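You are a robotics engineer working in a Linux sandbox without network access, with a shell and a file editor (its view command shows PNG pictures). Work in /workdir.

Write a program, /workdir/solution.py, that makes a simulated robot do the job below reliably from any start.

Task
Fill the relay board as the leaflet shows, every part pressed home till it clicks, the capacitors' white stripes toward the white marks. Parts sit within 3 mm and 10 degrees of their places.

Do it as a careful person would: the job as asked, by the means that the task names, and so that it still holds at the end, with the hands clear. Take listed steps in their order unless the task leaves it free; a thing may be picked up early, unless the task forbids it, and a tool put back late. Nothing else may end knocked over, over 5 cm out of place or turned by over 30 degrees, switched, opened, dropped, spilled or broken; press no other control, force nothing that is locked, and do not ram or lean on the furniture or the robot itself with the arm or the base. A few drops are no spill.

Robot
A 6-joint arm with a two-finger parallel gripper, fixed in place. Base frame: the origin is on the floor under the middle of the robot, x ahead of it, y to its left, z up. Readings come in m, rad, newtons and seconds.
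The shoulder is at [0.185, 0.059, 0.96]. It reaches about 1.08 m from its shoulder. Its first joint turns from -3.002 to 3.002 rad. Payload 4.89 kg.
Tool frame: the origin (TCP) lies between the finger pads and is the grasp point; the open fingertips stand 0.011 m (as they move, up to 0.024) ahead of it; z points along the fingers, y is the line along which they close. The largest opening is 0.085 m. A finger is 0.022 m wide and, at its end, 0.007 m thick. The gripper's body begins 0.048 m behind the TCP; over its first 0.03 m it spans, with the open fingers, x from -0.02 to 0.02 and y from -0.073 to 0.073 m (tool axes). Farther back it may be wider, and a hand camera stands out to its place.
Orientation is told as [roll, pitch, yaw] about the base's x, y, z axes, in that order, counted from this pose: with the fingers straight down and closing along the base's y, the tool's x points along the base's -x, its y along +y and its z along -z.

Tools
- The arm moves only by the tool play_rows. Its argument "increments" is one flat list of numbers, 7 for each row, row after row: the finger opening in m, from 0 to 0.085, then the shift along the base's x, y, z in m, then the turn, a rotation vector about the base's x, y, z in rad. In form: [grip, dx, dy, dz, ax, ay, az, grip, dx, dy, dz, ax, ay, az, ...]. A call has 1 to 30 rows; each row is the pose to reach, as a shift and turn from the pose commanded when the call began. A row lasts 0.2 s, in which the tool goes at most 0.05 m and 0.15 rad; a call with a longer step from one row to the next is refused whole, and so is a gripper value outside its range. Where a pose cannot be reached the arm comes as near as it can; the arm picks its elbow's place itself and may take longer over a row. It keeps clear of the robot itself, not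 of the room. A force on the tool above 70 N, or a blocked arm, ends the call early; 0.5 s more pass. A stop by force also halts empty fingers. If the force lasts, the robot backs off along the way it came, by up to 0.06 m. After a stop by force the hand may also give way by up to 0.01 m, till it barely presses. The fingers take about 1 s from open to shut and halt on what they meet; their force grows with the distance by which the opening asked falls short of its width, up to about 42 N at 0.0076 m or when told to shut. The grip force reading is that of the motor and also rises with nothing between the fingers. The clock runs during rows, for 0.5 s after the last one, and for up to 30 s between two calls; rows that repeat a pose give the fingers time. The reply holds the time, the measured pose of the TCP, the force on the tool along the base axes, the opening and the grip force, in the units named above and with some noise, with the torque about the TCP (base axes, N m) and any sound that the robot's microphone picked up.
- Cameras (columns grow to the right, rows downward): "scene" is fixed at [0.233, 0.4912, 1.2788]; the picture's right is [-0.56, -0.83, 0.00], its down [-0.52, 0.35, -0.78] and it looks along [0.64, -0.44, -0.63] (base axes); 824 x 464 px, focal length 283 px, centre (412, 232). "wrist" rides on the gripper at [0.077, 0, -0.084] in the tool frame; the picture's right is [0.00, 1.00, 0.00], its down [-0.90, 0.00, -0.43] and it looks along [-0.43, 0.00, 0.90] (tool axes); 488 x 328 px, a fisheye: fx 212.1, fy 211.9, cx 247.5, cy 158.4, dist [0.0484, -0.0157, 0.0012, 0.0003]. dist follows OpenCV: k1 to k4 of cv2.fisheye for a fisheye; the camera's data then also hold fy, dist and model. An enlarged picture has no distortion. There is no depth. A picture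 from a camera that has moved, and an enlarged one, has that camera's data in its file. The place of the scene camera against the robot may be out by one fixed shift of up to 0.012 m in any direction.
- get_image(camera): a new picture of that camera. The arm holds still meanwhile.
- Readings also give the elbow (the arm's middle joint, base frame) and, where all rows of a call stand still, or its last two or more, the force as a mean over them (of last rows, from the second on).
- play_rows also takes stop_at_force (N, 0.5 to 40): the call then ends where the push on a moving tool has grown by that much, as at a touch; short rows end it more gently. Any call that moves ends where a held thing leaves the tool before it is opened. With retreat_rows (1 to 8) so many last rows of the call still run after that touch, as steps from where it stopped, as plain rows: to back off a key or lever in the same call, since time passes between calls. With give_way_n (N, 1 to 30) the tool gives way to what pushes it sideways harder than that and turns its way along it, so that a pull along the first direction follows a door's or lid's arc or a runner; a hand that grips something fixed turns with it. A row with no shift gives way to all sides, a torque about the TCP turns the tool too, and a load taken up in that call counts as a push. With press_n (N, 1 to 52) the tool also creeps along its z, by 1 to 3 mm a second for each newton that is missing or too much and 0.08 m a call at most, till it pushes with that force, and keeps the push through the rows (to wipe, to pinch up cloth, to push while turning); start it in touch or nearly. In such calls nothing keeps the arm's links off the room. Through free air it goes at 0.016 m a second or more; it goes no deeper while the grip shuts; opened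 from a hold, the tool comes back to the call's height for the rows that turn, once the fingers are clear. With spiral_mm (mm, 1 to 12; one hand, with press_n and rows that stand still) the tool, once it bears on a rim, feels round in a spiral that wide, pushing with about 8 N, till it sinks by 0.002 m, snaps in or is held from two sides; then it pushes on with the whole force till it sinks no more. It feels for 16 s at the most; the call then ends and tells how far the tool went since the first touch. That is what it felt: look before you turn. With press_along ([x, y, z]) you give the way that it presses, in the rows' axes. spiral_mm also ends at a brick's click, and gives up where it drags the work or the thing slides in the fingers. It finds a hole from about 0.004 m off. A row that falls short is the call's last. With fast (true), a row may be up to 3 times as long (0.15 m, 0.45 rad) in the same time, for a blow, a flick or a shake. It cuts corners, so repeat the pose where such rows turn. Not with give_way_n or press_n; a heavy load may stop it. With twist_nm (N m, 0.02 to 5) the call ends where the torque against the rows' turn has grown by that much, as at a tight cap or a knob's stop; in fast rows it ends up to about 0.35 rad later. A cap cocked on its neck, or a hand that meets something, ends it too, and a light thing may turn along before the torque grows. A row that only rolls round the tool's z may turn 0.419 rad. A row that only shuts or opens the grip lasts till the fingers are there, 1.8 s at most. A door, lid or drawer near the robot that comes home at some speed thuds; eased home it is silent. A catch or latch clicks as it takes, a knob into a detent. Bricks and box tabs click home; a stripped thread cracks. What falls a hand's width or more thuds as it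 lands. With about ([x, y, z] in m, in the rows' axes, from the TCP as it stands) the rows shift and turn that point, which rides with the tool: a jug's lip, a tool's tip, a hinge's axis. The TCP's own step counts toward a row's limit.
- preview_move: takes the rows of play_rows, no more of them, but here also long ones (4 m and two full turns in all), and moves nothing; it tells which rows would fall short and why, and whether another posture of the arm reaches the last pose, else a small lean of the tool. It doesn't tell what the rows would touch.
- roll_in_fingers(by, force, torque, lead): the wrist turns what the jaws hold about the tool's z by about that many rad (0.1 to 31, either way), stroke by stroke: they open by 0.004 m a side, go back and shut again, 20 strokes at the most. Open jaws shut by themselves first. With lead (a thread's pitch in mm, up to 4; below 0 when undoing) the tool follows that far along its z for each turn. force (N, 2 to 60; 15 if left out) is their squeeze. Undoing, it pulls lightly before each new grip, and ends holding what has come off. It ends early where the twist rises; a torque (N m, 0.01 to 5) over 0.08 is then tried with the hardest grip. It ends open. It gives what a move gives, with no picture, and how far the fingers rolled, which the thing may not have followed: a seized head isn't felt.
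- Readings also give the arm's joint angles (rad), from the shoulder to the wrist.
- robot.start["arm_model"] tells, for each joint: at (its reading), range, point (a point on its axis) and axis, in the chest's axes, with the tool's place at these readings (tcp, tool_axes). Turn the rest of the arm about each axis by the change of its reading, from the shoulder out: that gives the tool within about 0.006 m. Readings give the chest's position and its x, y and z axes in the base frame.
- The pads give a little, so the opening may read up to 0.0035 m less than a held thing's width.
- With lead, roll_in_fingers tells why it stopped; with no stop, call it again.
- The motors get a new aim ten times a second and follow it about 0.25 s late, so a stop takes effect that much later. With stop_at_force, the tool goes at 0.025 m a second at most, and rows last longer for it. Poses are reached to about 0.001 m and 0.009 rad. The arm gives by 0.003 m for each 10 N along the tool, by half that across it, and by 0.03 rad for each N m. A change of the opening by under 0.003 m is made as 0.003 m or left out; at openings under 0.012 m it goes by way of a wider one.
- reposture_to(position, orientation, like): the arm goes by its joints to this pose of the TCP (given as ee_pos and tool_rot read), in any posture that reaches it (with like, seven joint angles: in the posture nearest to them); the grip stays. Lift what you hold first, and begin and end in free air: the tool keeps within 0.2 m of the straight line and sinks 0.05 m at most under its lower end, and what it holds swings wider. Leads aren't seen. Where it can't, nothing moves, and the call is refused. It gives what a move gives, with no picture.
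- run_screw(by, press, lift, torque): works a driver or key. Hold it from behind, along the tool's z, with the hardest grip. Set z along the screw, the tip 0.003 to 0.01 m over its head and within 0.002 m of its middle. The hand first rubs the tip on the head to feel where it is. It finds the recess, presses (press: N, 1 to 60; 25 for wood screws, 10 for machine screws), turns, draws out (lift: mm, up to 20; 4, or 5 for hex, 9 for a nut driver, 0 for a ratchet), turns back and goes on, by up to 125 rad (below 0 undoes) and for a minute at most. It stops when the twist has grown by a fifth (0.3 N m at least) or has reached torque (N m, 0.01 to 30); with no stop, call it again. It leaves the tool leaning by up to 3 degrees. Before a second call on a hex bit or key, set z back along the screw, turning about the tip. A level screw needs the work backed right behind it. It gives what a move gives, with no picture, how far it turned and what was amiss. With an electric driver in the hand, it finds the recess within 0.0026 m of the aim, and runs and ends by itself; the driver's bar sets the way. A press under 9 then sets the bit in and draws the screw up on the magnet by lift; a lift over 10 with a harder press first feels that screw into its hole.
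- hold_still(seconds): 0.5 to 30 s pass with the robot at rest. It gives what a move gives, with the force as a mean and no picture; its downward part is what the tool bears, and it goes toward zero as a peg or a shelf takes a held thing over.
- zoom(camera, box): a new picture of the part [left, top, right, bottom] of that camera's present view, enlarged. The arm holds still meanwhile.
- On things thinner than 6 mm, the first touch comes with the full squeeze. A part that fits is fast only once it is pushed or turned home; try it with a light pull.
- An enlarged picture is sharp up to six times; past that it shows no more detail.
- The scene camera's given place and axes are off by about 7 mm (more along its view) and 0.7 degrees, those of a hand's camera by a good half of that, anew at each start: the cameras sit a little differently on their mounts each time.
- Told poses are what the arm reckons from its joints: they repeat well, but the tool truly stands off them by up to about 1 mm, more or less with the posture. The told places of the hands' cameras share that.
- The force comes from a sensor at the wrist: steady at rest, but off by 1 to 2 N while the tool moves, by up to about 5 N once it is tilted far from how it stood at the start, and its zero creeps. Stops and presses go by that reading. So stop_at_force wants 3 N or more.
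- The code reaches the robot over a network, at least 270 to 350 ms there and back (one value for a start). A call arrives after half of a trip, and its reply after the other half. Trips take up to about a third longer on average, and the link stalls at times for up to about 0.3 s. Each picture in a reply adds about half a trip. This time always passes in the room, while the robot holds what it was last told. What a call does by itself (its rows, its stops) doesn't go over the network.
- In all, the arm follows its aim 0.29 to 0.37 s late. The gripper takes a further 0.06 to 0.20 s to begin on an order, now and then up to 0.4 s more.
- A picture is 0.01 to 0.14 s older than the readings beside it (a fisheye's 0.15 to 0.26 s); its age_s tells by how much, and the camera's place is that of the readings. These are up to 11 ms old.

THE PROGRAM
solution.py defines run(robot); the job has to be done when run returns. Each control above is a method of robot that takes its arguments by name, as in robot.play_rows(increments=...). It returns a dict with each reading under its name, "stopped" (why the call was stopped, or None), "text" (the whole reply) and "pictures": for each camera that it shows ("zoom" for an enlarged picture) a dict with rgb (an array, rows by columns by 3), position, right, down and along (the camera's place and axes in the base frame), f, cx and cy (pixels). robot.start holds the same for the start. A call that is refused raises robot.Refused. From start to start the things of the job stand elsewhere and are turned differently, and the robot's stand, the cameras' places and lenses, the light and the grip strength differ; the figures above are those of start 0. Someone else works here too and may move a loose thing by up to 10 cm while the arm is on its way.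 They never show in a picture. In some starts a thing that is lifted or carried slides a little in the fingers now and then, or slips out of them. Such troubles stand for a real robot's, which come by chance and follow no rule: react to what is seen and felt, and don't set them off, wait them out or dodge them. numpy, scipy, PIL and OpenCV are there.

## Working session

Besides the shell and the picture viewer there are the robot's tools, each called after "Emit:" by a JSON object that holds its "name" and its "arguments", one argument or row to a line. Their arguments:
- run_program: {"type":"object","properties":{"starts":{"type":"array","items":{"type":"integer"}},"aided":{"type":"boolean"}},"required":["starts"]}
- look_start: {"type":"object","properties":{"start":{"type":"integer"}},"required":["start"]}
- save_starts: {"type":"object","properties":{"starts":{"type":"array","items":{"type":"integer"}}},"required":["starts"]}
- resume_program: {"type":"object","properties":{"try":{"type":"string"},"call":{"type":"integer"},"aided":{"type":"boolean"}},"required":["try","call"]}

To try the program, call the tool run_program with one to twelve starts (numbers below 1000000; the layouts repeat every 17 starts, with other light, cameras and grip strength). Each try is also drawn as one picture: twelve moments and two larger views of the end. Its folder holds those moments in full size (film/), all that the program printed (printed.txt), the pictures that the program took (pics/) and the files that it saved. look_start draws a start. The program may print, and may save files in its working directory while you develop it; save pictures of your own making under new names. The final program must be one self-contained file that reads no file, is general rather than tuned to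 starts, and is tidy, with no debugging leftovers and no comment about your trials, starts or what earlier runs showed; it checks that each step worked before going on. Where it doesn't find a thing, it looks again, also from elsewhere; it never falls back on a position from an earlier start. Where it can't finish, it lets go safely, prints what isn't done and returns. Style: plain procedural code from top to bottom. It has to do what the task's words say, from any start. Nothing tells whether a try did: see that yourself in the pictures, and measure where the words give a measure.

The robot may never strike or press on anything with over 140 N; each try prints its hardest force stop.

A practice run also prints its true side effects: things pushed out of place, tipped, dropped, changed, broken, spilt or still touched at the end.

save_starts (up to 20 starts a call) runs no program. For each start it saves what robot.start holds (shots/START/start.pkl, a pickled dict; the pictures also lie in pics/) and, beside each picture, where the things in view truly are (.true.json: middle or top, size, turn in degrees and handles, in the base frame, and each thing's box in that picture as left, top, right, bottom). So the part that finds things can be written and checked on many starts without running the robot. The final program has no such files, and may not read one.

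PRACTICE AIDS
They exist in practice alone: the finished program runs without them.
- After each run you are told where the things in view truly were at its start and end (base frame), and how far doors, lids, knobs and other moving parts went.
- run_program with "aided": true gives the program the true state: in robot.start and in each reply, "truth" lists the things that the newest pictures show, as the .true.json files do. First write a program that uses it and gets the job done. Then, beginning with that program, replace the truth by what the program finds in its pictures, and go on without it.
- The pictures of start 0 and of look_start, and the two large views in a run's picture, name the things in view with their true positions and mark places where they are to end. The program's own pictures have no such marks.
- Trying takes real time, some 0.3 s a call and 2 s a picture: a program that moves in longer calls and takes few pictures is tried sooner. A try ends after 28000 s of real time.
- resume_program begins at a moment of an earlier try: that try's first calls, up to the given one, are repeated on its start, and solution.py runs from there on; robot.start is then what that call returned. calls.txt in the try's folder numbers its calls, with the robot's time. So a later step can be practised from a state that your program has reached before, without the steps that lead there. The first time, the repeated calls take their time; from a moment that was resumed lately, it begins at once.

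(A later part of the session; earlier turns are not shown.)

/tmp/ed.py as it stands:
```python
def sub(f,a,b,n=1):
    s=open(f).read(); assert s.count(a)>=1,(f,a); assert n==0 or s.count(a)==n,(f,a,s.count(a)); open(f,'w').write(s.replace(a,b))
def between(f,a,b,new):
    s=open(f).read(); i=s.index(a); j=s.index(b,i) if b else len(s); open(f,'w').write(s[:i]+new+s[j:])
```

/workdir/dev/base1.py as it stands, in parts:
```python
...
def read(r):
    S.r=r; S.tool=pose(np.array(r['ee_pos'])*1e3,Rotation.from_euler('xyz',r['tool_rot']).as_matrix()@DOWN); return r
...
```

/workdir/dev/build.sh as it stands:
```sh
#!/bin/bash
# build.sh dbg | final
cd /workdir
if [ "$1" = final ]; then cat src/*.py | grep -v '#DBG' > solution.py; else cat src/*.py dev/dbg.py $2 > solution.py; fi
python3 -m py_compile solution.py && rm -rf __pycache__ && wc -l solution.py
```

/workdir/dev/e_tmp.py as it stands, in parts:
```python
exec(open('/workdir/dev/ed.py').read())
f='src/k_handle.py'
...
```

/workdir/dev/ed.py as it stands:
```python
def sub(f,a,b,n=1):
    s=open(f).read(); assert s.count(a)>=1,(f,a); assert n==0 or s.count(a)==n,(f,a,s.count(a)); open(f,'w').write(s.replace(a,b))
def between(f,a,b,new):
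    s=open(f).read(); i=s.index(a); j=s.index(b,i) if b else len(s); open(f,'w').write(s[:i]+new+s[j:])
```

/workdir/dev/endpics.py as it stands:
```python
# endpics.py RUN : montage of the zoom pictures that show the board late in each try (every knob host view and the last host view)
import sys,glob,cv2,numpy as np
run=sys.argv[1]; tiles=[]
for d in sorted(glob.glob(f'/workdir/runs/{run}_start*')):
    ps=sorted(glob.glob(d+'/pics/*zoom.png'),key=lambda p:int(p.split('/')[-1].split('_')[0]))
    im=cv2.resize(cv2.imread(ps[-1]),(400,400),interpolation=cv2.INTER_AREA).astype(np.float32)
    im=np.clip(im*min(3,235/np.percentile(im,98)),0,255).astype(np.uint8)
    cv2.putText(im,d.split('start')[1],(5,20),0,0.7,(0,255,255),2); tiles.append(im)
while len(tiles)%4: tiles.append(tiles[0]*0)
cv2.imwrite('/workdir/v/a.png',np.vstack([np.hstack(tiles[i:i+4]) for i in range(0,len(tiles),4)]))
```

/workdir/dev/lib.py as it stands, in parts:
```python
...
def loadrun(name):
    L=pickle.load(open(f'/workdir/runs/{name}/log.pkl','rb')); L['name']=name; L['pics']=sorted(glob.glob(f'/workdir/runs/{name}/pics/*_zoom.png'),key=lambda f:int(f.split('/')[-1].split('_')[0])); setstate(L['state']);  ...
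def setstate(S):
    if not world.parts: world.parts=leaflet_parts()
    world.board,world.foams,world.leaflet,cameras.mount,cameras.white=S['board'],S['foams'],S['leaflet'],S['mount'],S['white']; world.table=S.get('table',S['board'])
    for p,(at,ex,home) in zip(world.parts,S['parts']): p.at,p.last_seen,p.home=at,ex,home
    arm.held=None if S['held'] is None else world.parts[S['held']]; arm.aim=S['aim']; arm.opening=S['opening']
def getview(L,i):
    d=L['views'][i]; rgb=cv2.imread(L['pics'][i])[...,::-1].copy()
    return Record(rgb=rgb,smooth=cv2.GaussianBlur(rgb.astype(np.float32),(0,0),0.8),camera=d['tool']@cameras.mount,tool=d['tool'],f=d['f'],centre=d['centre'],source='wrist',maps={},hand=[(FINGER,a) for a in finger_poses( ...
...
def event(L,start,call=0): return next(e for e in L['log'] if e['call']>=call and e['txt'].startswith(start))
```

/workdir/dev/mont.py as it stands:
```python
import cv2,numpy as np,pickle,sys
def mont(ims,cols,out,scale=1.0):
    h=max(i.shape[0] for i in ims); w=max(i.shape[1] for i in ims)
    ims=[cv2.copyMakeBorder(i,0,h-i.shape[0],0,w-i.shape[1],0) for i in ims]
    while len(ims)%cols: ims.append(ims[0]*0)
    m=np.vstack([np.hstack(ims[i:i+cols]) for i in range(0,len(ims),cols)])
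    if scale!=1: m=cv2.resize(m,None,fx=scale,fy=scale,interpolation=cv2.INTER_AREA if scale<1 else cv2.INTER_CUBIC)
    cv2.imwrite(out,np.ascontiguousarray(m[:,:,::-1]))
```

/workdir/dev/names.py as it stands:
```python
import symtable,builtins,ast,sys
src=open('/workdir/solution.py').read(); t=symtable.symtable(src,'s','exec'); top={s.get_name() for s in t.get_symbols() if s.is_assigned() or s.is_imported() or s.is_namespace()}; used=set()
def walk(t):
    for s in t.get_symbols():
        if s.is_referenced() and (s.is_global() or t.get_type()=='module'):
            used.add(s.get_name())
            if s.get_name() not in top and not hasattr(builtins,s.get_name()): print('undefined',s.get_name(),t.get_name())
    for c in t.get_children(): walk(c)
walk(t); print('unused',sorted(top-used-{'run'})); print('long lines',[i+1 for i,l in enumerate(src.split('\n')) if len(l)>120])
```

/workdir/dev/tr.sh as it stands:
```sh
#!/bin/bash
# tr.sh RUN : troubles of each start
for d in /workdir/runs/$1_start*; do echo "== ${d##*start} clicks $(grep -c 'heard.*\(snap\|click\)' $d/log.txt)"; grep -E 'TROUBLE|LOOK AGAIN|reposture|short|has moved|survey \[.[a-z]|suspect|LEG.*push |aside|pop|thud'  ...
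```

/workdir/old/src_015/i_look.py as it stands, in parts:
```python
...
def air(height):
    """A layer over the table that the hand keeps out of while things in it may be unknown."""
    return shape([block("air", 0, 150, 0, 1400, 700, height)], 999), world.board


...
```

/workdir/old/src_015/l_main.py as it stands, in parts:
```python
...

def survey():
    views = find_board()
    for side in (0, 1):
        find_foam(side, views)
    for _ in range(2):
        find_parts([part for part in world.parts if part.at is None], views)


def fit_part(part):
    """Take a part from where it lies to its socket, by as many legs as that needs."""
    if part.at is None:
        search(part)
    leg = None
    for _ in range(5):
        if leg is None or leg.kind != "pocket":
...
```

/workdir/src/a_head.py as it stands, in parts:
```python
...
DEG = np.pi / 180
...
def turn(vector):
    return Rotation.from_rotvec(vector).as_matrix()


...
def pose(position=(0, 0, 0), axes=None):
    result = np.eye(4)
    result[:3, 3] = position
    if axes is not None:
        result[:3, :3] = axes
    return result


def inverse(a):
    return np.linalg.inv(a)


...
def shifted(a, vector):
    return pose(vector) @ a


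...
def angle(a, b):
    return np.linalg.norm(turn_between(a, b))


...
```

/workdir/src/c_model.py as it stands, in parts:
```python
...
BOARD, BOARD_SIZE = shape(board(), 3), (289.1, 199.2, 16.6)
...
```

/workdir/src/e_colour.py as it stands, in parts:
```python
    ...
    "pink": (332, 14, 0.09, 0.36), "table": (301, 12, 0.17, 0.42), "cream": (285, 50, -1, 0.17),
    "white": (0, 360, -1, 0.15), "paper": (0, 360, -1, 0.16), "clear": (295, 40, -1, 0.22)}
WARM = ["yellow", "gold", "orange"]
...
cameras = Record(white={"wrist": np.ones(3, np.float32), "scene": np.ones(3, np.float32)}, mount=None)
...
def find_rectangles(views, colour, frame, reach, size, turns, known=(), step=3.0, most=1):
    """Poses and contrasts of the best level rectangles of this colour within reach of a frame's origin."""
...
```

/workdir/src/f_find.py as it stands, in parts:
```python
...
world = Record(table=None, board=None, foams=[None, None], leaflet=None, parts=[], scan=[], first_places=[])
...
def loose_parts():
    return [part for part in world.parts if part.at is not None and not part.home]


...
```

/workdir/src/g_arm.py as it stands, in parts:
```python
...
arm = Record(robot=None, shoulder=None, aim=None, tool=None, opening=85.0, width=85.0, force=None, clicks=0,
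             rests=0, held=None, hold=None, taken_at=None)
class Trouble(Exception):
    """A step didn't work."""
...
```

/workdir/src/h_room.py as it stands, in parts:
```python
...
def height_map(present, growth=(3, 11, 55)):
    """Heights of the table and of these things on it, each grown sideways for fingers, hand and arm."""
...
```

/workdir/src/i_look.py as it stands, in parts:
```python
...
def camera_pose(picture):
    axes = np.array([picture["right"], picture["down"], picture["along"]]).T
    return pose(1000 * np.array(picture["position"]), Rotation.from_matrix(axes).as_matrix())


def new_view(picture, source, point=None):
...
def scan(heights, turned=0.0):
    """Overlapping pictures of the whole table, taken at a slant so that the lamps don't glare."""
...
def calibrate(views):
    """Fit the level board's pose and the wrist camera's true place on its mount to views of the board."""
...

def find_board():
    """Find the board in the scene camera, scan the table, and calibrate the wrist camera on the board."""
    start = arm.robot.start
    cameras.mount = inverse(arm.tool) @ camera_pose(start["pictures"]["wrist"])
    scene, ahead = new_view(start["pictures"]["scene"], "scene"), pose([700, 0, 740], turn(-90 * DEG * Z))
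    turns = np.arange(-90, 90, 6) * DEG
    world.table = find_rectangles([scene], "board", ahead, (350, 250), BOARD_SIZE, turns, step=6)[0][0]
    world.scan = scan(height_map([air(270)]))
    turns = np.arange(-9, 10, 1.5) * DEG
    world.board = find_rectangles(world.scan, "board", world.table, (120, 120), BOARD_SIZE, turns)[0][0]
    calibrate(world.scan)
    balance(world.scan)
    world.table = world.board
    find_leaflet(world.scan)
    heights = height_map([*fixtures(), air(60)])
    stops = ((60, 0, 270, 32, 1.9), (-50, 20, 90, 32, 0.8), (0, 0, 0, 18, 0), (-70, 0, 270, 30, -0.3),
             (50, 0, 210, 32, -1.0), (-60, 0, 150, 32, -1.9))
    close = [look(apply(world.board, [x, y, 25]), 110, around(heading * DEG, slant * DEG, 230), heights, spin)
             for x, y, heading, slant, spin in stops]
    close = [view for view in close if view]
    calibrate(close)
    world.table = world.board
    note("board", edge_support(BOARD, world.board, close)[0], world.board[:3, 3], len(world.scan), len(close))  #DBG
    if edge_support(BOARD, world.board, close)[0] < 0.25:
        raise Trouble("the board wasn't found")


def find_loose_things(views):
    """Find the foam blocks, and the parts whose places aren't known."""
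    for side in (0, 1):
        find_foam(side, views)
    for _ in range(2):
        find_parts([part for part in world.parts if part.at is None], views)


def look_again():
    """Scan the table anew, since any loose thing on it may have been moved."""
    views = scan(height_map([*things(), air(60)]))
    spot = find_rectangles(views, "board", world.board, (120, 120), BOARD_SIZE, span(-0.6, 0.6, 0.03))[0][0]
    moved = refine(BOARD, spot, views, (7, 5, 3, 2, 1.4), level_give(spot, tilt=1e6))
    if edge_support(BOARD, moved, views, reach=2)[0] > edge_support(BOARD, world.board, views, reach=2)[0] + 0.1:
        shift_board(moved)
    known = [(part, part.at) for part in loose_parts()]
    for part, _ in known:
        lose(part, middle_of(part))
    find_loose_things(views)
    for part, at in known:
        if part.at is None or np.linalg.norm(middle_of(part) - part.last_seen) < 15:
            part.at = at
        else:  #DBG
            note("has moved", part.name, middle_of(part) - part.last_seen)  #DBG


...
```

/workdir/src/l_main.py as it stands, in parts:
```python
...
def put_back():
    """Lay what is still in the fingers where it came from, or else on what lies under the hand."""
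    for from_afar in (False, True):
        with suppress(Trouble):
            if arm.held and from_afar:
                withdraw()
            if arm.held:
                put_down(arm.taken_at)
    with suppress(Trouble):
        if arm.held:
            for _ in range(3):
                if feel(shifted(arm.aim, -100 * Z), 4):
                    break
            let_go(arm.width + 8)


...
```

```bash
cd /workdir; export OMP_NUM_THREADS=1 OPENBLAS_NUM_THREADS=1; cp -r src old/src_025; grep -n "DBG" src/i_look.py src/l_main.py | cut -c1-150; cat > v/e.py <<'E'
exec(open('dev/ed.py').read())
sub('src/e_colour.py','''"white": (0, 360, -1, 0.15), "paper": (0, 360, -1, 0.16), "clear": (295, 40, -1, 0.22)}''',
'''"white": (0, 360, -1, 0.15), "paper": (0, 360, -1, 0.16), "clear": (295, 40, -1, 0.22),
    "greenish": (200, 30, 0.12, 1)}''')
between('src/i_look.py','def find_board():','    calibrate(world.scan)','''def find_board(views):
    """Find the board roughly in these views, scan the table round it, and calibrate the wrist camera on it.

    Until a camera's colour cast is known, any green will do for the board's.
    """
    ahead, turns = pose([700, 0, 740], turn(-90 * DEG * Z)), np.arange(-42, 43, 6) * DEG
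    world.table = find_rectangles(views, "greenish", ahead, (350, 250), BOARD_SIZE, turns, step=6)[0][0]
    world.scan = scan(height_map([air(270)]))
    world.board = find_rectangles(world.scan, "greenish", world.table, (120, 120), BOARD_SIZE, turns / 4)[0][0]
''')
sub('src/i_look.py','''def look_again():''','''def survey():
    """Find the board and the things round it. If that fails, start anew from fresh pictures and those of the scan."""
    mount = inverse(arm.tool) @ camera_pose(arm.robot.start["pictures"]["wrist"])
    for _ in range(3):
        cameras.mount, scene = mount, arm.robot.get_image(camera="scene")["pictures"]["scene"]
        with suppress(Trouble, ValueError):
            find_board([new_view(scene, "scene"), *world.scan])
            find_loose_things(world.scan)
            world.first_places = [(part.coarse, part.at) for part in loose_parts()]
            return
    raise Trouble("the board wasn't found")


def look_again():''')
E
python3 v/e.py; sed -n '/^def find_board/,/^def find_loose/p' src/i_look.py; sed -n '/^def do_step/,$p' src/l_main.py
```

```text
src/i_look.py:145:    note("board", edge_support(BOARD, world.board, close)[0], world.board[:3, 3], len(world.scan), len(close))  #DBG
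src/i_look.py:172:        else:  #DBG
src/i_look.py:173:            note("has moved", part.name, middle_of(part) - part.last_seen)  #DBG
src/i_look.py:199:            note("examine", part.name, len(views), score, lead, share, at=part.at)  #DBG
src/i_look.py:227:        note("suspect", part.name, merit, apply(inverse(world.table) @ at, part.middle))  #DBG
src/l_main.py:11:                note("LEG", other.name, "aside", 0.0, False, 0.0)  #DBG
src/l_main.py:20:    note("LEG", part.name, leg.kind, np.arccos(-leg.grip[2, 2]) / DEG, leg.grip[2, 0] < -0.1, float(leg.opening))  #DBG
src/l_main.py:77:        note("TROUBLE", part.name, trouble, _tb.format_exc() * isinstance(trouble, ValueError), at=None)  #DBG
src/l_main.py:93:            note("LOOK AGAIN")  #DBG
src/l_main.py:110:        note("survey", [part.name for part in world.parts if part.at is None], at=None)  #DBG
def find_board(views):
    """Find the board roughly in these views, scan the table round it, and calibrate the wrist camera on it.

    Until a camera's colour cast is known, any green will do for the board's.
    """
    ahead, turns = pose([700, 0, 740], turn(-90 * DEG * Z)), np.arange(-42, 43, 6) * DEG
    world.table = find_rectangles(views, "greenish", ahead, (350, 250), BOARD_SIZE, turns, step=6)[0][0]
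    world.scan = scan(height_map([air(270)]))
    world.board = find_rectangles(world.scan, "greenish", world.table, (120, 120), BOARD_SIZE, turns / 4)[0][0]
    calibrate(world.scan)
    balance(world.scan)
    world.table = world.board
    find_leaflet(world.scan)
    heights = height_map([*fixtures(), air(60)])
    stops = ((60, 0, 270, 32, 1.9), (-50, 20, 90, 32, 0.8), (0, 0, 0, 18, 0), (-70, 0, 270, 30, -0.3),
             (50, 0, 210, 32, -1.0), (-60, 0, 150, 32, -1.9))
    close = [look(apply(world.board, [x, y, 25]), 110, around(heading * DEG, slant * DEG, 230), heights, spin)
             for x, y, heading, slant, spin in stops]
    close = [view for view in close if view]
    calibrate(close)
    world.table = world.board
    note("board", edge_support(BOARD, world.board, close)[0], world.board[:3, 3], len(world.scan), len(close))  #DBG
    if edge_support(BOARD, world.board, close)[0] < 0.25:
        raise Trouble("the board wasn't found")


def find_loose_things(views):
def do_step(parts, passes):
    """Fit these parts, with a new look over the table before each further pass."""
    for number in range(passes):
        if number and any(map(is_due, parts)):
            note("LOOK AGAIN")  #DBG
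            look_again()
        for part in parts:
            for _ in range(3):
                if is_due(part):
                    try_part(part)


def run(robot):
    arm.robot = robot
    take(robot.start)
    arm.aim, arm.shoulder = arm.tool, 1000 * np.array(robot.start["chest position"]) + 60 * X
    world.parts = leaflet_parts()
    try:
        find_board()
        find_loose_things(world.scan)
        world.first_places = [(part.coarse, part.at) for part in loose_parts()]
        note("survey", [part.name for part in world.parts if part.at is None], at=None)  #DBG
        for step in sorted({part.step for part in world.parts}):
            do_step([part for part in world.parts if part.step == step], 3)
        do_step(world.parts, 2)
        withdraw()
    except Trouble as trouble:
        print(f"Stopped: {trouble}.")
    for part in world.parts:
        if not part.home:
            print(f"Not done: the {part.name} isn't in its socket ({part.trouble}).")
```

```bash
cd /workdir; export OMP_NUM_THREADS=1 OPENBLAS_NUM_THREADS=1; cat > v/e.py <<'E'
exec(open('dev/ed.py').read())
sub('src/l_main.py','''        find_board()
        find_loose_things(world.scan)
        world.first_places = [(part.coarse, part.at) for part in loose_parts()]
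''','''        survey()
''')
sub('src/l_main.py','''            look_again()
''','''            with suppress(Trouble):
                look_again()
''')
E
python3 v/e.py; cat dev/t56.py; sed -n '/def loadrun/,$p' dev/lib.py | head -50
```

```text
exec(open('dev/lib.py').read())
# survey regression: argv gain, names...
TR=pickle.load(open('dev/truth.pkl','rb'))
NAMES={'cream timer module':'timer','clear fuse cover':'fuse cover','purple capacitor':'capacitor','two-way terminal plug':'2-way plug','three-way terminal plug':'3-way plug','four-way terminal plug':'4-way plug','gold heat sink':'heat sink','small red knob':'red knob','small white knob':'white knob'}
gain=float(sys.argv[1])
for name in sys.argv[2:]:
    t0=time.time()
    if '_' in name:
        L=loadrun(name); setstate(event(L,'survey')['state']); V=[getview(L,i) for i in range(10)]; s=int(name.split('start')[1])%17
        world.parts=leaflet_parts(); world.foams=[None,None]
    else: s=int(name); V,C=survey(s)
    for v in V: v.smooth=np.minimum(v.smooth*gain,255); v.maps={}
    if gain!=1: balance(V)
    find_loose_things(V); msg=[]
    T=[(NAMES.get(t['name'],t['name']),np.array(t['centre'])*1e3,t) for t in TR[s]]
    for p in world.parts:
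        if p.at is None: msg.append(f'MISSING {p.name}'); continue
        c=apply(p.at,p.form.middle); d=[np.linalg.norm(c-q) for n,q,t in T if n==p.name]
        if d and min(d)>19: msg.append(f'{p.name} off {min(d):.0f}')
    print(name,"; ".join(msg),end=" | ",flush=True)
print()
def loadrun(name):
    L=pickle.load(open(f'/workdir/runs/{name}/log.pkl','rb')); L['name']=name; L['pics']=sorted(glob.glob(f'/workdir/runs/{name}/pics/*_zoom.png'),key=lambda f:int(f.split('/')[-1].split('_')[0])); setstate(L['state']); return L
def setstate(S):
    if not world.parts: world.parts=leaflet_parts()
    world.board,world.foams,world.leaflet,cameras.mount,cameras.white=S['board'],S['foams'],S['leaflet'],S['mount'],S['white']; world.table=S.get('table',S['board'])
    for p,(at,ex,home) in zip(world.parts,S['parts']): p.at,p.last_seen,p.home=at,ex,home
    arm.held=None if S['held'] is None else world.parts[S['held']]; arm.aim=S['aim']; arm.opening=S['opening']
def getview(L,i):
    d=L['views'][i]; rgb=cv2.imread(L['pics'][i])[...,::-1].copy()
    return Record(rgb=rgb,smooth=cv2.GaussianBlur(rgb.astype(np.float32),(0,0),0.8),camera=d['tool']@cameras.mount,tool=d['tool'],f=d['f'],centre=d['centre'],source='wrist',maps={},hand=[(FINGER,a) for a in finger_poses(d['tool'],d['width'])],width=d['width'])
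def label(im,t): cv2.putText(im,t,(3,14),0,0.45,(255,255,0),1,cv2.LINE_AA); return im
TNAMES={'clear fuse cover':'fuse cover','gold heat sink':'heat sink','purple capacitor':'capacitor','cream timer module':'timer','two-way terminal plug':'2-way plug','three-way terminal plug':'3-way plug','four-way terminal plug':'4-way plug','small red knob':'red knob','small white knob':'white knob'}
def truth_of(L,i,p,near):
    T=[t for t in L['views'][i].get('truth') or [] if TNAMES.get(t['name'],t['name'])==p.name]
    return min(T,key=lambda t:np.linalg.norm(np.array(t['centre'])*1e3-near)) if T else None
def holds(run,starts=(0,1,2,3,5,6,9,16)):
    for s in starts:
        L=loadrun(f'{run}_start{s}'); first=False
        for e in L['log']:
            if e['txt'].startswith('LEG'): first=True; leg=e['txt']
            if e['txt'].startswith('hold'):
                setstate(e['state']); e['first'],e['leg'],e['s']=first,leg,s; first=False; yield L,e,arm.held
def event(L,start,call=0): return next(e for e in L['log'] if e['call']>=call and e['txt'].startswith(start))
```

```bash
cd /workdir; export OMP_NUM_THREADS=1 OPENBLAS_NUM_THREADS=1; cat > dev/t73.py <<'E'
exec(open('dev/lib.py').read())
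out=[]
for f in sorted(glob.glob('runs/02[2-5]_start*/log.pkl')):
    name=f.split('/')[1]
    if name.endswith('3003'): continue
    L=loadrun(name); setstate(event(L,'survey')['state']); V=[getview(L,i) for i in range(10)]; cameras.white=dict(wrist=np.ones(3,np.float32))
    guess=shifted(world.board,np.array([40,-40,0])); at,c=find_rectangles(V,'greenish',guess,(120,120),BOARD_SIZE,np.arange(-42,43,6)*DEG/4)[0]
    out.append([*(at-world.board)[:2,3],angle(at,world.board)/DEG,c])
out=np.array(out); print(len(out),abs(out).max(0),out[:,3].min())
E
python3 dev/t73.py; dev/build.sh dbg; python3 dev/names.py; python3 -c "print([s%17 for s in (3003,4099,4052,4042,4078,4059,4047,4024)])"
```

```text
31 [0.45 0.51 0.   0.84] 0.7564972639083862
2070 solution.py
unused []
long lines [1865, 2040, 2043, 2045, 2046, 2047, 2052, 2063, 2070]
[11, 2, 6, 13, 15, 13, 1, 12]
```

Emit:
{"name": "run_program", "arguments": {
  "starts": [3003,4099,4052,4042,4078,4059,4047,4024]
}}

```text
start 3003: the program ran to its end; ended at 1314 s after 443 calls; force stops 0; side effects: none; picture: runs/032_start3003/film.png
truly, at the start (base frame, m): orange relay middle [0.756, 0.407, 0.751], turned -87.0 degrees; blue relay middle [0.801, 0.371, 0.751], turned 2.0 degrees; blue relay middle [0.598, 0.501, 0.751], turned -24.0 degrees; orange relay middle [0.787, 0.27, 0.751], turned -98.0 degrees; cream timer module middle [0.622, -0.369, 0.748], turned 60.0 degrees; yellow fuse middle [0.504, 0.431, 0.744], turned 169.0 degrees; green fuse middle [0.535, 0.288, 0.744], turned -15.0 degrees; red fuse middle [0.52, 0.375, 0.744], turned -25.0 degrees; blue fuse middle [0.802, 0.125, 0.744], turned 12.0 degrees; clear fuse cover middle [0.905, 0.388, 0.758], turned 78.0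 degrees; purple capacitor middle [0.817, 0.077, 0.752], turned -152.0 degrees; purple capacitor middle [0.806, -0.192, 0.752], turned -72.0 degrees; two-way terminal plug middle [0.538, -0.137, 0.747], turned 8.0 degrees; three-way terminal plug middle [0.87, -0.181, 0.747], turned 153.0 degrees; four-way terminal plug middle [0.532, -0.321, 0.747], turned 59.0 degrees; gold heat sink middle [0.79, -0.129, 0.751], turned 71.0 degrees
truly, at the end (base frame, m): orange relay middle [0.718, 0.196, 0.779], turned -90.0 degrees; blue relay middle [0.718, 0.15, 0.779], turned -90.0 degrees; blue relay middle [0.718, 0.104, 0.779], turned -90.0 degrees; orange relay middle [0.718, 0.058, 0.779], turned -90.0 degrees; cream timer module middle [0.718, -0.018, 0.78], turned -90.0 degrees; yellow fuse middle [0.65, 0.191, 0.773], turned -90.0 degrees; green fuse middle [0.65, 0.169, 0.773], turned -90.0 degrees; red fuse middle [0.65, 0.147, 0.773], turned -90.0 degrees; blue fuse middle [0.65, 0.125, 0.773], turned -90.0 degrees; clear fuse cover middle [0.65, 0.158, 0.778], turned -90.0 degrees; purple capacitor middle [0.65, 0.018, 0.78], turned -90.0 degrees; purple capacitor middle [0.65, 0.067, 0.78], turned -90.0 degrees; two-way terminal plug middle [0.584, 0.198, 0.77], turned -90.0 degrees; three-way terminal plug middle [0.584, 0.148, 0.77], turned -90.0 degrees; four-way terminal plug middle [0.584, 0.088, 0.77], turned 90.0 degrees; gold heat sink middle [0.65, -0.037, 0.775], turned -90.0 degrees
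sim 1314s real 1685s cpu 129s calls 443 mem 304

start 4099: the program ran to its end; ended at 1990 s after 669 calls; force stops 0; side effects: none; picture: runs/032_start4099/film.png
truly, at the start (base frame, m): orange relay middle [0.724, 0.381, 0.751], turned 119.0 degrees; blue relay middle [0.945, 0.251, 0.751], turned 147.0 degrees; blue relay middle [0.876, 0.339, 0.751], turned 14.0 degrees; orange relay middle [0.77, 0.35, 0.751], turned -79.0 degrees; cream timer module middle [0.807, -0.502, 0.754], turned 9.0 degrees; yellow fuse middle [0.884, 0.262, 0.744], turned 104.0 degrees; green fuse middle [0.635, 0.193, 0.744], turned 85.0 degrees; red fuse middle [0.759, 0.101, 0.745], turned 90.0 degrees; blue fuse middle [0.676, 0.089, 0.749], turned 90.0 degrees; clear fuse cover middle [0.878, 0.154, 0.758], turned -76.0 degrees; purple capacitor middle [0.692, -0.261, 0.753], turned -78.0 degrees; purple capacitor middle [0.747, -0.269, 0.752], turned 77.0 degrees; two-way terminal plug middle [0.811, -0.233, 0.749], turned 176.0 degrees; three-way terminal plug middle [0.895, -0.141, 0.747], turned -158.0 degrees; four-way terminal plug middle [0.64, -0.285, 0.747], turned 158.0 degrees; gold heat sink middle [0.859, -0.28, 0.751], turned -180.0 degrees
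truly, at the end (base frame, m): orange relay middle [0.818, 0.047, 0.778], turned -90.0 degrees; blue relay middle [0.818, -0.045, 0.779], turned -90.0 degrees; blue relay middle [0.818, 0.001, 0.779], turned -90.0 degrees; orange relay middle [0.818, -0.091, 0.779], turned -90.0 degrees; cream timer module middle [0.818, -0.168, 0.78], turned -90.0 degrees; yellow fuse middle [0.75, 0.041, 0.773], turned 90.0 degrees; green fuse middle [0.75, 0.019, 0.773], turned -90.0 degrees; red fuse middle [0.75, -0.003, 0.773], turned -90.0 degrees; blue fuse middle [0.75, -0.025, 0.773], turned -90.0 degrees; clear fuse cover middle [0.75, 0.008, 0.778], turned 90.0 degrees; purple capacitor middle [0.75, -0.132, 0.78], turned -90.0 degrees; purple capacitor middle [0.75, -0.082, 0.78], turned -90.0 degrees; two-way terminal plug middle [0.684, 0.048, 0.77], turned -90.0 degrees; three-way terminal plug middle [0.684, -0.002, 0.77], turned -90.0 degrees; four-way terminal plug middle [0.684, -0.062, 0.771], turned 90.0 degrees; gold heat sink middle [0.75, -0.187, 0.775], turned -90.0 degrees
sim 1990s real 2524s cpu 205s calls 669 mem 306

start 4052: the program ran to its end; ended at 1594 s after 530 calls; force stops 0; side effects: none; picture: runs/032_start4052/film.png
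truly, at the start (base frame, m): orange relay middle [0.573, 0.489, 0.751], turned -112.0 degrees; blue relay middle [0.752, 0.456, 0.751], turned 13.0 degrees; blue relay middle [0.802, 0.384, 0.751], turned 160.0 degrees; orange relay middle [0.848, 0.385, 0.751], turned -35.0 degrees; cream timer module middle [0.778, -0.141, 0.748], turned -172.0 degrees; yellow fuse middle [0.533, 0.191, 0.748], turned 180.0 degrees; green fuse middle [0.801, 0.123, 0.744], turned 85.0 degrees; red fuse middle [0.574, 0.562, 0.744], turned 160.0 degrees; blue fuse middle [0.798, 0.244, 0.744], turned -170.0 degrees; clear fuse cover middle [0.968, 0.415, 0.758], turned 20.0 degrees; purple capacitor middle [0.495, 0.101, 0.753], turned 169.0 degrees; purple capacitor middle [0.849, -0.119, 0.752], turned -23.0 degrees; two-way terminal plug middle [0.691, -0.045, 0.747], turned 110.0 degrees; three-way terminal plug middle [0.761, -0.29, 0.747], turned 158.0 degrees; four-way terminal plug middle [0.859, -0.252, 0.747], turned 144.0 degrees; gold heat sink middle [0.799, 0.057, 0.751], turned 2.0 degrees
truly, at the end (base frame, m): orange relay middle [0.718, 0.247, 0.779], turned -90.0 degrees; blue relay middle [0.718, 0.155, 0.779], turned -90.0 degrees; blue relay middle [0.718, 0.201, 0.779], turned -90.0 degrees; orange relay middle [0.718, 0.109, 0.779], turned -90.0 degrees; cream timer module middle [0.718, 0.032, 0.78], turned -90.0 degrees; yellow fuse middle [0.65, 0.241, 0.773], turned 90.0 degrees; green fuse middle [0.65, 0.219, 0.774], turned -90.0 degrees; red fuse middle [0.65, 0.197, 0.773], turned -90.0 degrees; blue fuse middle [0.65, 0.175, 0.773], turned -90.0 degrees; clear fuse cover middle [0.65, 0.208, 0.778], turned -90.0 degrees; purple capacitor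 middle [0.65, 0.118, 0.78], turned -90.0 degrees; purple capacitor middle [0.65, 0.068, 0.78], turned -90.0 degrees; two-way terminal plug middle [0.584, 0.248, 0.77], turned -89.0 degrees; three-way terminal plug middle [0.584, 0.198, 0.77], turned -89.0 degrees; four-way terminal plug middle [0.584, 0.138, 0.77], turned -90.0 degrees; gold heat sink middle [0.65, 0.013, 0.775], turned -90.0 degrees
sim 1594s real 1999s cpu 153s calls 530 mem 302

start 4042: the program ran to its end; ended at 1676 s after 561 calls; force stops 0; side effects: none; picture: runs/032_start4042/film.png
truly, at the start (base frame, m): orange relay middle [0.719, 0.248, 0.754], turned 90.0 degrees; blue relay middle [0.746, 0.447, 0.751], turned 39.0 degrees; blue relay middle [0.632, 0.5, 0.751], turned 26.0 degrees; orange relay middle [0.769, 0.153, 0.755], turned 0.0 degrees; cream timer module middle [0.531, -0.237, 0.748], turned 110.0 degrees; yellow fuse middle [0.595, 0.235, 0.75], turned 90.0 degrees; green fuse middle [0.501, 0.279, 0.744], turned -104.0 degrees; red fuse middle [0.862, 0.361, 0.744], turned -164.0 degrees; blue fuse middle [0.528, 0.213, 0.745], turned -179.0 degrees; clear fuse cover middle [0.772, 0.338, 0.758], turned 93.0 degrees; purple capacitor middle [0.779, 0.053, 0.752], turned 94.0 degrees; purple capacitor middle [0.874, -0.223, 0.752], turned -121.0 degrees; two-way terminal plug middle [0.808, -0.15, 0.747], turned -179.0 degrees; three-way terminal plug middle [0.659, -0.335, 0.747], turned -14.0 degrees; four-way terminal plug middle [0.574, -0.275, 0.747], turned 116.0 degrees; gold heat sink middle [0.798, -0.07, 0.751], turned 174.0 degrees
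truly, at the end (base frame, m): orange relay middle [0.718, 0.197, 0.778], turned -90.0 degrees; blue relay middle [0.718, 0.151, 0.779], turned -90.0 degrees; blue relay middle [0.718, 0.105, 0.779], turned -90.0 degrees; orange relay middle [0.718, 0.059, 0.779], turned -90.0 degrees; cream timer module middle [0.718, -0.018, 0.78], turned -90.0 degrees; yellow fuse middle [0.65, 0.191, 0.773], turned 90.0 degrees; green fuse middle [0.65, 0.169, 0.773], turned -90.0 degrees; red fuse middle [0.65, 0.147, 0.773], turned -90.0 degrees; blue fuse middle [0.65, 0.125, 0.773], turned -90.0 degrees; clear fuse cover middle [0.65, 0.158, 0.778], turned -90.0 degrees; purple capacitor middle [0.65, 0.068, 0.78], turned -90.0 degrees; purple capacitor middle [0.65, 0.018, 0.78], turned -90.0 degrees; two-way terminal plug middle [0.584, 0.198, 0.77], turned -89.0 degrees; three-way terminal plug middle [0.584, 0.148, 0.77], turned -90.0 degrees; four-way terminal plug middle [0.584, 0.088, 0.771], turned -90.0 degrees; gold heat sink middle [0.65, -0.037, 0.775], turned -90.0 degrees
sim 1676s real 2047s cpu 133s calls 561 mem 303

start 4078: the program ran to its end; ended at 1469 s after 506 calls; force stops 0; side effects: none; picture: runs/032_start4078/film.png
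truly, at the start (base frame, m): orange relay middle [0.783, 0.201, 0.751], turned 40.0 degrees; blue relay middle [0.551, 0.264, 0.751], turned -60.0 degrees; blue relay middle [0.745, 0.27, 0.751], turned 97.0 degrees; orange relay middle [0.672, 0.518, 0.751], turned 2.0 degrees; cream timer module middle [0.78, -0.137, 0.748], turned 162.0 degrees; yellow fuse middle [0.876, 0.335, 0.744], turned -12.0 degrees; green fuse middle [0.909, 0.412, 0.744], turned 18.0 degrees; red fuse middle [0.761, 0.532, 0.744], turned -96.0 degrees; blue fuse middle [0.569, 0.529, 0.744], turned 151.0 degrees; clear fuse cover middle [0.791, 0.357, 0.758], turned 83.0 degrees; purple capacitor middle [0.828, -0.345, 0.752], turned 147.0 degrees; purple capacitor middle [0.586, -0.347, 0.752], turned 117.0 degrees; two-way terminal plug middle [0.821, -0.238, 0.747], turned 0.0 degrees; three-way terminal plug middle [0.785, -0.35, 0.747], turned -15.0 degrees; four-way terminal plug middle [0.763, -0.184, 0.747], turned -152.0 degrees; gold heat sink middle [0.503, -0.316, 0.751], turned -61.0 degrees
truly, at the end (base frame, m): orange relay middle [0.718, 0.059, 0.779], turned -90.0 degrees; blue relay middle [0.718, 0.105, 0.779], turned -90.0 degrees; blue relay middle [0.718, 0.151, 0.779], turned -90.0 degrees; orange relay middle [0.718, 0.197, 0.779], turned -90.0 degrees; cream timer module middle [0.718, -0.018, 0.78], turned -90.0 degrees; yellow fuse middle [0.65, 0.191, 0.773], turned -90.0 degrees; green fuse middle [0.65, 0.169, 0.773], turned -90.0 degrees; red fuse middle [0.65, 0.147, 0.773], turned -90.0 degrees; blue fuse middle [0.65, 0.125, 0.773], turned -90.0 degrees; clear fuse cover middle [0.65, 0.158, 0.778], turned -90.0 degrees; purple capacitor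 middle [0.65, 0.018, 0.78], turned -90.0 degrees; purple capacitor middle [0.65, 0.068, 0.78], turned -90.0 degrees; two-way terminal plug middle [0.584, 0.198, 0.77], turned -90.0 degrees; three-way terminal plug middle [0.584, 0.148, 0.77], turned -90.0 degrees; four-way terminal plug middle [0.583, 0.088, 0.771], turned 90.0 degrees; gold heat sink middle [0.65, -0.037, 0.775], turned -90.0 degrees
sim 1469s real 1905s cpu 108s calls 506 mem 302

start 4059: the program ran to its end; ended at 1825 s after 633 calls; force stops 0; side effects: none; picture: runs/032_start4059/film.png
truly, at the start (base frame, m): orange relay middle [0.719, 0.248, 0.754], turned 90.0 degrees; blue relay middle [0.746, 0.447, 0.751], turned 39.0 degrees; blue relay middle [0.632, 0.5, 0.751], turned 26.0 degrees; orange relay middle [0.769, 0.153, 0.755], turned 0.0 degrees; cream timer module middle [0.531, -0.237, 0.748], turned 110.0 degrees; yellow fuse middle [0.595, 0.235, 0.75], turned 90.0 degrees; green fuse middle [0.501, 0.279, 0.744], turned -104.0 degrees; red fuse middle [0.862, 0.361, 0.744], turned -164.0 degrees; blue fuse middle [0.528, 0.213, 0.745], turned -179.0 degrees; clear fuse cover middle [0.772, 0.338, 0.758], turned 93.0 degrees; purple capacitor middle [0.779, 0.053, 0.752], turned 94.0 degrees; purple capacitor middle [0.874, -0.223, 0.752], turned -121.0 degrees; two-way terminal plug middle [0.808, -0.15, 0.747], turned -179.0 degrees; three-way terminal plug middle [0.659, -0.335, 0.747], turned -14.0 degrees; four-way terminal plug middle [0.574, -0.275, 0.747], turned 116.0 degrees; gold heat sink middle [0.798, -0.07, 0.751], turned 174.0 degrees
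truly, at the end (base frame, m): orange relay middle [0.718, 0.059, 0.779], turned -90.0 degrees; blue relay middle [0.718, 0.151, 0.779], turned -90.0 degrees; blue relay middle [0.718, 0.105, 0.779], turned -90.0 degrees; orange relay middle [0.718, 0.197, 0.779], turned -90.0 degrees; cream timer module middle [0.718, -0.018, 0.78], turned -90.0 degrees; yellow fuse middle [0.65, 0.191, 0.773], turned 90.0 degrees; green fuse middle [0.65, 0.169, 0.773], turned -90.0 degrees; red fuse middle [0.65, 0.147, 0.773], turned -90.0 degrees; blue fuse middle [0.65, 0.125, 0.773], turned -90.0 degrees; clear fuse cover middle [0.65, 0.158, 0.778], turned -90.0 degrees; purple capacitor middle [0.65, 0.068, 0.78], turned -90.0 degrees; purple capacitor middle [0.65, 0.018, 0.78], turned -90.0 degrees; two-way terminal plug middle [0.584, 0.198, 0.77], turned -91.0 degrees; three-way terminal plug middle [0.584, 0.148, 0.77], turned -90.0 degrees; four-way terminal plug middle [0.584, 0.088, 0.77], turned -90.0 degrees; gold heat sink middle [0.65, -0.037, 0.775], turned -91.0 degrees
sim 1825s real 2351s cpu 138s calls 633 mem 305

start 4047: the program ran to its end; ended at 1230 s after 422 calls; force stops 0; side effects: none; picture: runs/032_start4047/film.png
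truly, at the start (base frame, m): orange relay middle [0.781, 0.39, 0.751], turned -90.0 degrees; blue relay middle [0.529, 0.196, 0.753], turned 122.0 degrees; blue relay middle [0.837, 0.281, 0.751], turned -3.0 degrees; orange relay middle [0.747, 0.435, 0.751], turned -45.0 degrees; cream timer module middle [0.831, -0.415, 0.748], turned 21.0 degrees; yellow fuse middle [0.603, 0.492, 0.744], turned -17.0 degrees; green fuse middle [0.495, 0.251, 0.744], turned -153.0 degrees; red fuse middle [0.493, 0.357, 0.744], turned -17.0 degrees; blue fuse middle [0.559, 0.357, 0.744], turned -44.0 degrees; clear fuse cover middle [0.775, 0.267, 0.758], turned 86.0 degrees; purple capacitor middle [0.548, -0.17, 0.752], turned 25.0 degrees; purple capacitor middle [0.563, -0.252, 0.752], turned -112.0 degrees; two-way terminal plug middle [0.768, -0.109, 0.749], turned -88.0 degrees; three-way terminal plug middle [0.549, -0.32, 0.747], turned -38.0 degrees; four-way terminal plug middle [0.827, -0.259, 0.747], turned -22.0 degrees; gold heat sink middle [0.761, -0.267, 0.751], turned 152.0 degrees
truly, at the end (base frame, m): orange relay middle [0.718, 0.147, 0.779], turned -90.0 degrees; blue relay middle [0.718, 0.055, 0.779], turned -90.0 degrees; blue relay middle [0.718, 0.101, 0.779], turned -90.0 degrees; orange relay middle [0.718, 0.009, 0.779], turned -90.0 degrees; cream timer module middle [0.718, -0.068, 0.78], turned -90.0 degrees; yellow fuse middle [0.65, 0.141, 0.773], turned -90.0 degrees; green fuse middle [0.65, 0.119, 0.773], turned -90.0 degrees; red fuse middle [0.65, 0.097, 0.773], turned -90.0 degrees; blue fuse middle [0.65, 0.075, 0.773], turned -90.0 degrees; clear fuse cover middle [0.65, 0.108, 0.778], turned -90.0 degrees; purple capacitor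 middle [0.65, 0.018, 0.78], turned -90.0 degrees; purple capacitor middle [0.65, -0.032, 0.78], turned -90.0 degrees; two-way terminal plug middle [0.584, 0.148, 0.77], turned -90.0 degrees; three-way terminal plug middle [0.584, 0.098, 0.77], turned -90.0 degrees; four-way terminal plug middle [0.584, 0.038, 0.77], turned -90.0 degrees; gold heat sink middle [0.65, -0.087, 0.775], turned -90.0 degrees
sim 1230s real 1653s cpu 96s calls 422 mem 302

start 4024: the program ran to its end; ended at 1569 s after 535 calls; force stops 0; side effects: none; picture: runs/032_start4024/film.png
truly, at the start (base frame, m): orange relay middle [0.753, 0.472, 0.751], turned 145.0 degrees; blue relay middle [0.6, 0.301, 0.751], turned 60.0 degrees; blue relay middle [0.899, 0.096, 0.751], turned 66.0 degrees; orange relay middle [0.822, 0.456, 0.751], turned -106.0 degrees; cream timer module middle [0.792, -0.397, 0.748], turned 68.0 degrees; yellow fuse middle [0.651, 0.385, 0.744], turned -141.0 degrees; green fuse middle [0.857, 0.265, 0.744], turned 78.0 degrees; red fuse middle [0.593, 0.267, 0.744], turned 81.0 degrees; blue fuse middle [0.901, 0.156, 0.744], turned -80.0 degrees; clear fuse cover middle [0.929, 0.32, 0.758], turned -67.0 degrees; purple capacitor middle [0.621, 0.076, 0.753], turned -164.0 degrees; purple capacitor middle [0.957, -0.353, 0.752], turned 1.0 degrees; two-way terminal plug middle [0.877, -0.123, 0.747], turned -53.0 degrees; three-way terminal plug middle [0.878, -0.399, 0.747], turned 96.0 degrees; four-way terminal plug middle [0.666, -0.168, 0.747], turned 176.0 degrees; gold heat sink middle [0.894, -0.208, 0.751], turned -179.0 degrees
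truly, at the end (base frame, m): orange relay middle [0.818, 0.147, 0.779], turned -90.0 degrees; blue relay middle [0.818, 0.101, 0.779], turned -90.0 degrees; blue relay middle [0.818, 0.055, 0.779], turned -90.0 degrees; orange relay middle [0.818, 0.009, 0.779], turned -90.0 degrees; cream timer module middle [0.818, -0.068, 0.78], turned -90.0 degrees; yellow fuse middle [0.75, 0.141, 0.773], turned -90.0 degrees; green fuse middle [0.75, 0.119, 0.773], turned -90.0 degrees; red fuse middle [0.75, 0.097, 0.773], turned -90.0 degrees; blue fuse middle [0.75, 0.075, 0.773], turned 90.0 degrees; clear fuse cover middle [0.75, 0.108, 0.778], turned 90.0 degrees; purple capacitor middle [0.75, 0.018, 0.78], turned -90.0 degrees; purple capacitor middle [0.75, -0.032, 0.78], turned -90.0 degrees; two-way terminal plug middle [0.684, 0.148, 0.77], turned -90.0 degrees; three-way terminal plug middle [0.684, 0.098, 0.77], turned -90.0 degrees; four-way terminal plug middle [0.684, 0.038, 0.771], turned 90.0 degrees; gold heat sink middle [0.75, -0.087, 0.775], turned -90.0 degrees
sim 1568s real 1933s cpu 114s calls 535 mem 304
```

```bash
cd /workdir; export OMP_NUM_THREADS=1 OPENBLAS_NUM_THREADS=1; cp -r src old/src_032; dev/tr.sh 032 | cut -c1-170; python3 dev/endpics.py 032
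```

```text
== 3003 clicks 18
221 suspect fuse cover 2.08 [-308.51 254.99 18.81]
== 4024 clicks 18
203 TROUBLE blue fuse it slipped out of the fingers 
210 suspect blue fuse 1.77 [-160.73 61.42 8.74]
238 TROUBLE fuse cover it slipped out of the fingers 
246 suspect fuse cover 1.51 [-290.16 179.48 18.66]
441 TROUBLE 2-way plug it didn't go in 
== 4042 clicks 18
201 TROUBLE yellow fuse it didn't go in 
== 4047 clicks 18
228 TROUBLE heat sink it doesn't click; it may be upside down 
== 4052 clicks 18
269 TROUBLE fuse cover the fingers didn't close on it 
== 4059 clicks 18
203 TROUBLE yellow fuse it didn't go in 
274 TROUBLE green fuse it didn't go in 
408 TROUBLE capacitor it slipped out of the fingers 
415 suspect capacitor 1.48 [57.88 147.65 13.17]
492 TROUBLE timer it slipped out of the fingers 
499 suspect timer 0.49 [276.50 -121.15 22.50]
== 4078 clicks 18
160 TROUBLE orange relay it didn't go in 
== 4099 clicks 18
267 TROUBLE capacitor it slipped out of the fingers 
274 suspect capacitor 1.59 [201.38 4.43 13.50]
377 TROUBLE timer it didn't go in 
432 TROUBLE timer it didn't go in 
487 TROUBLE timer it didn't go in 
493 LOOK AGAIN
```

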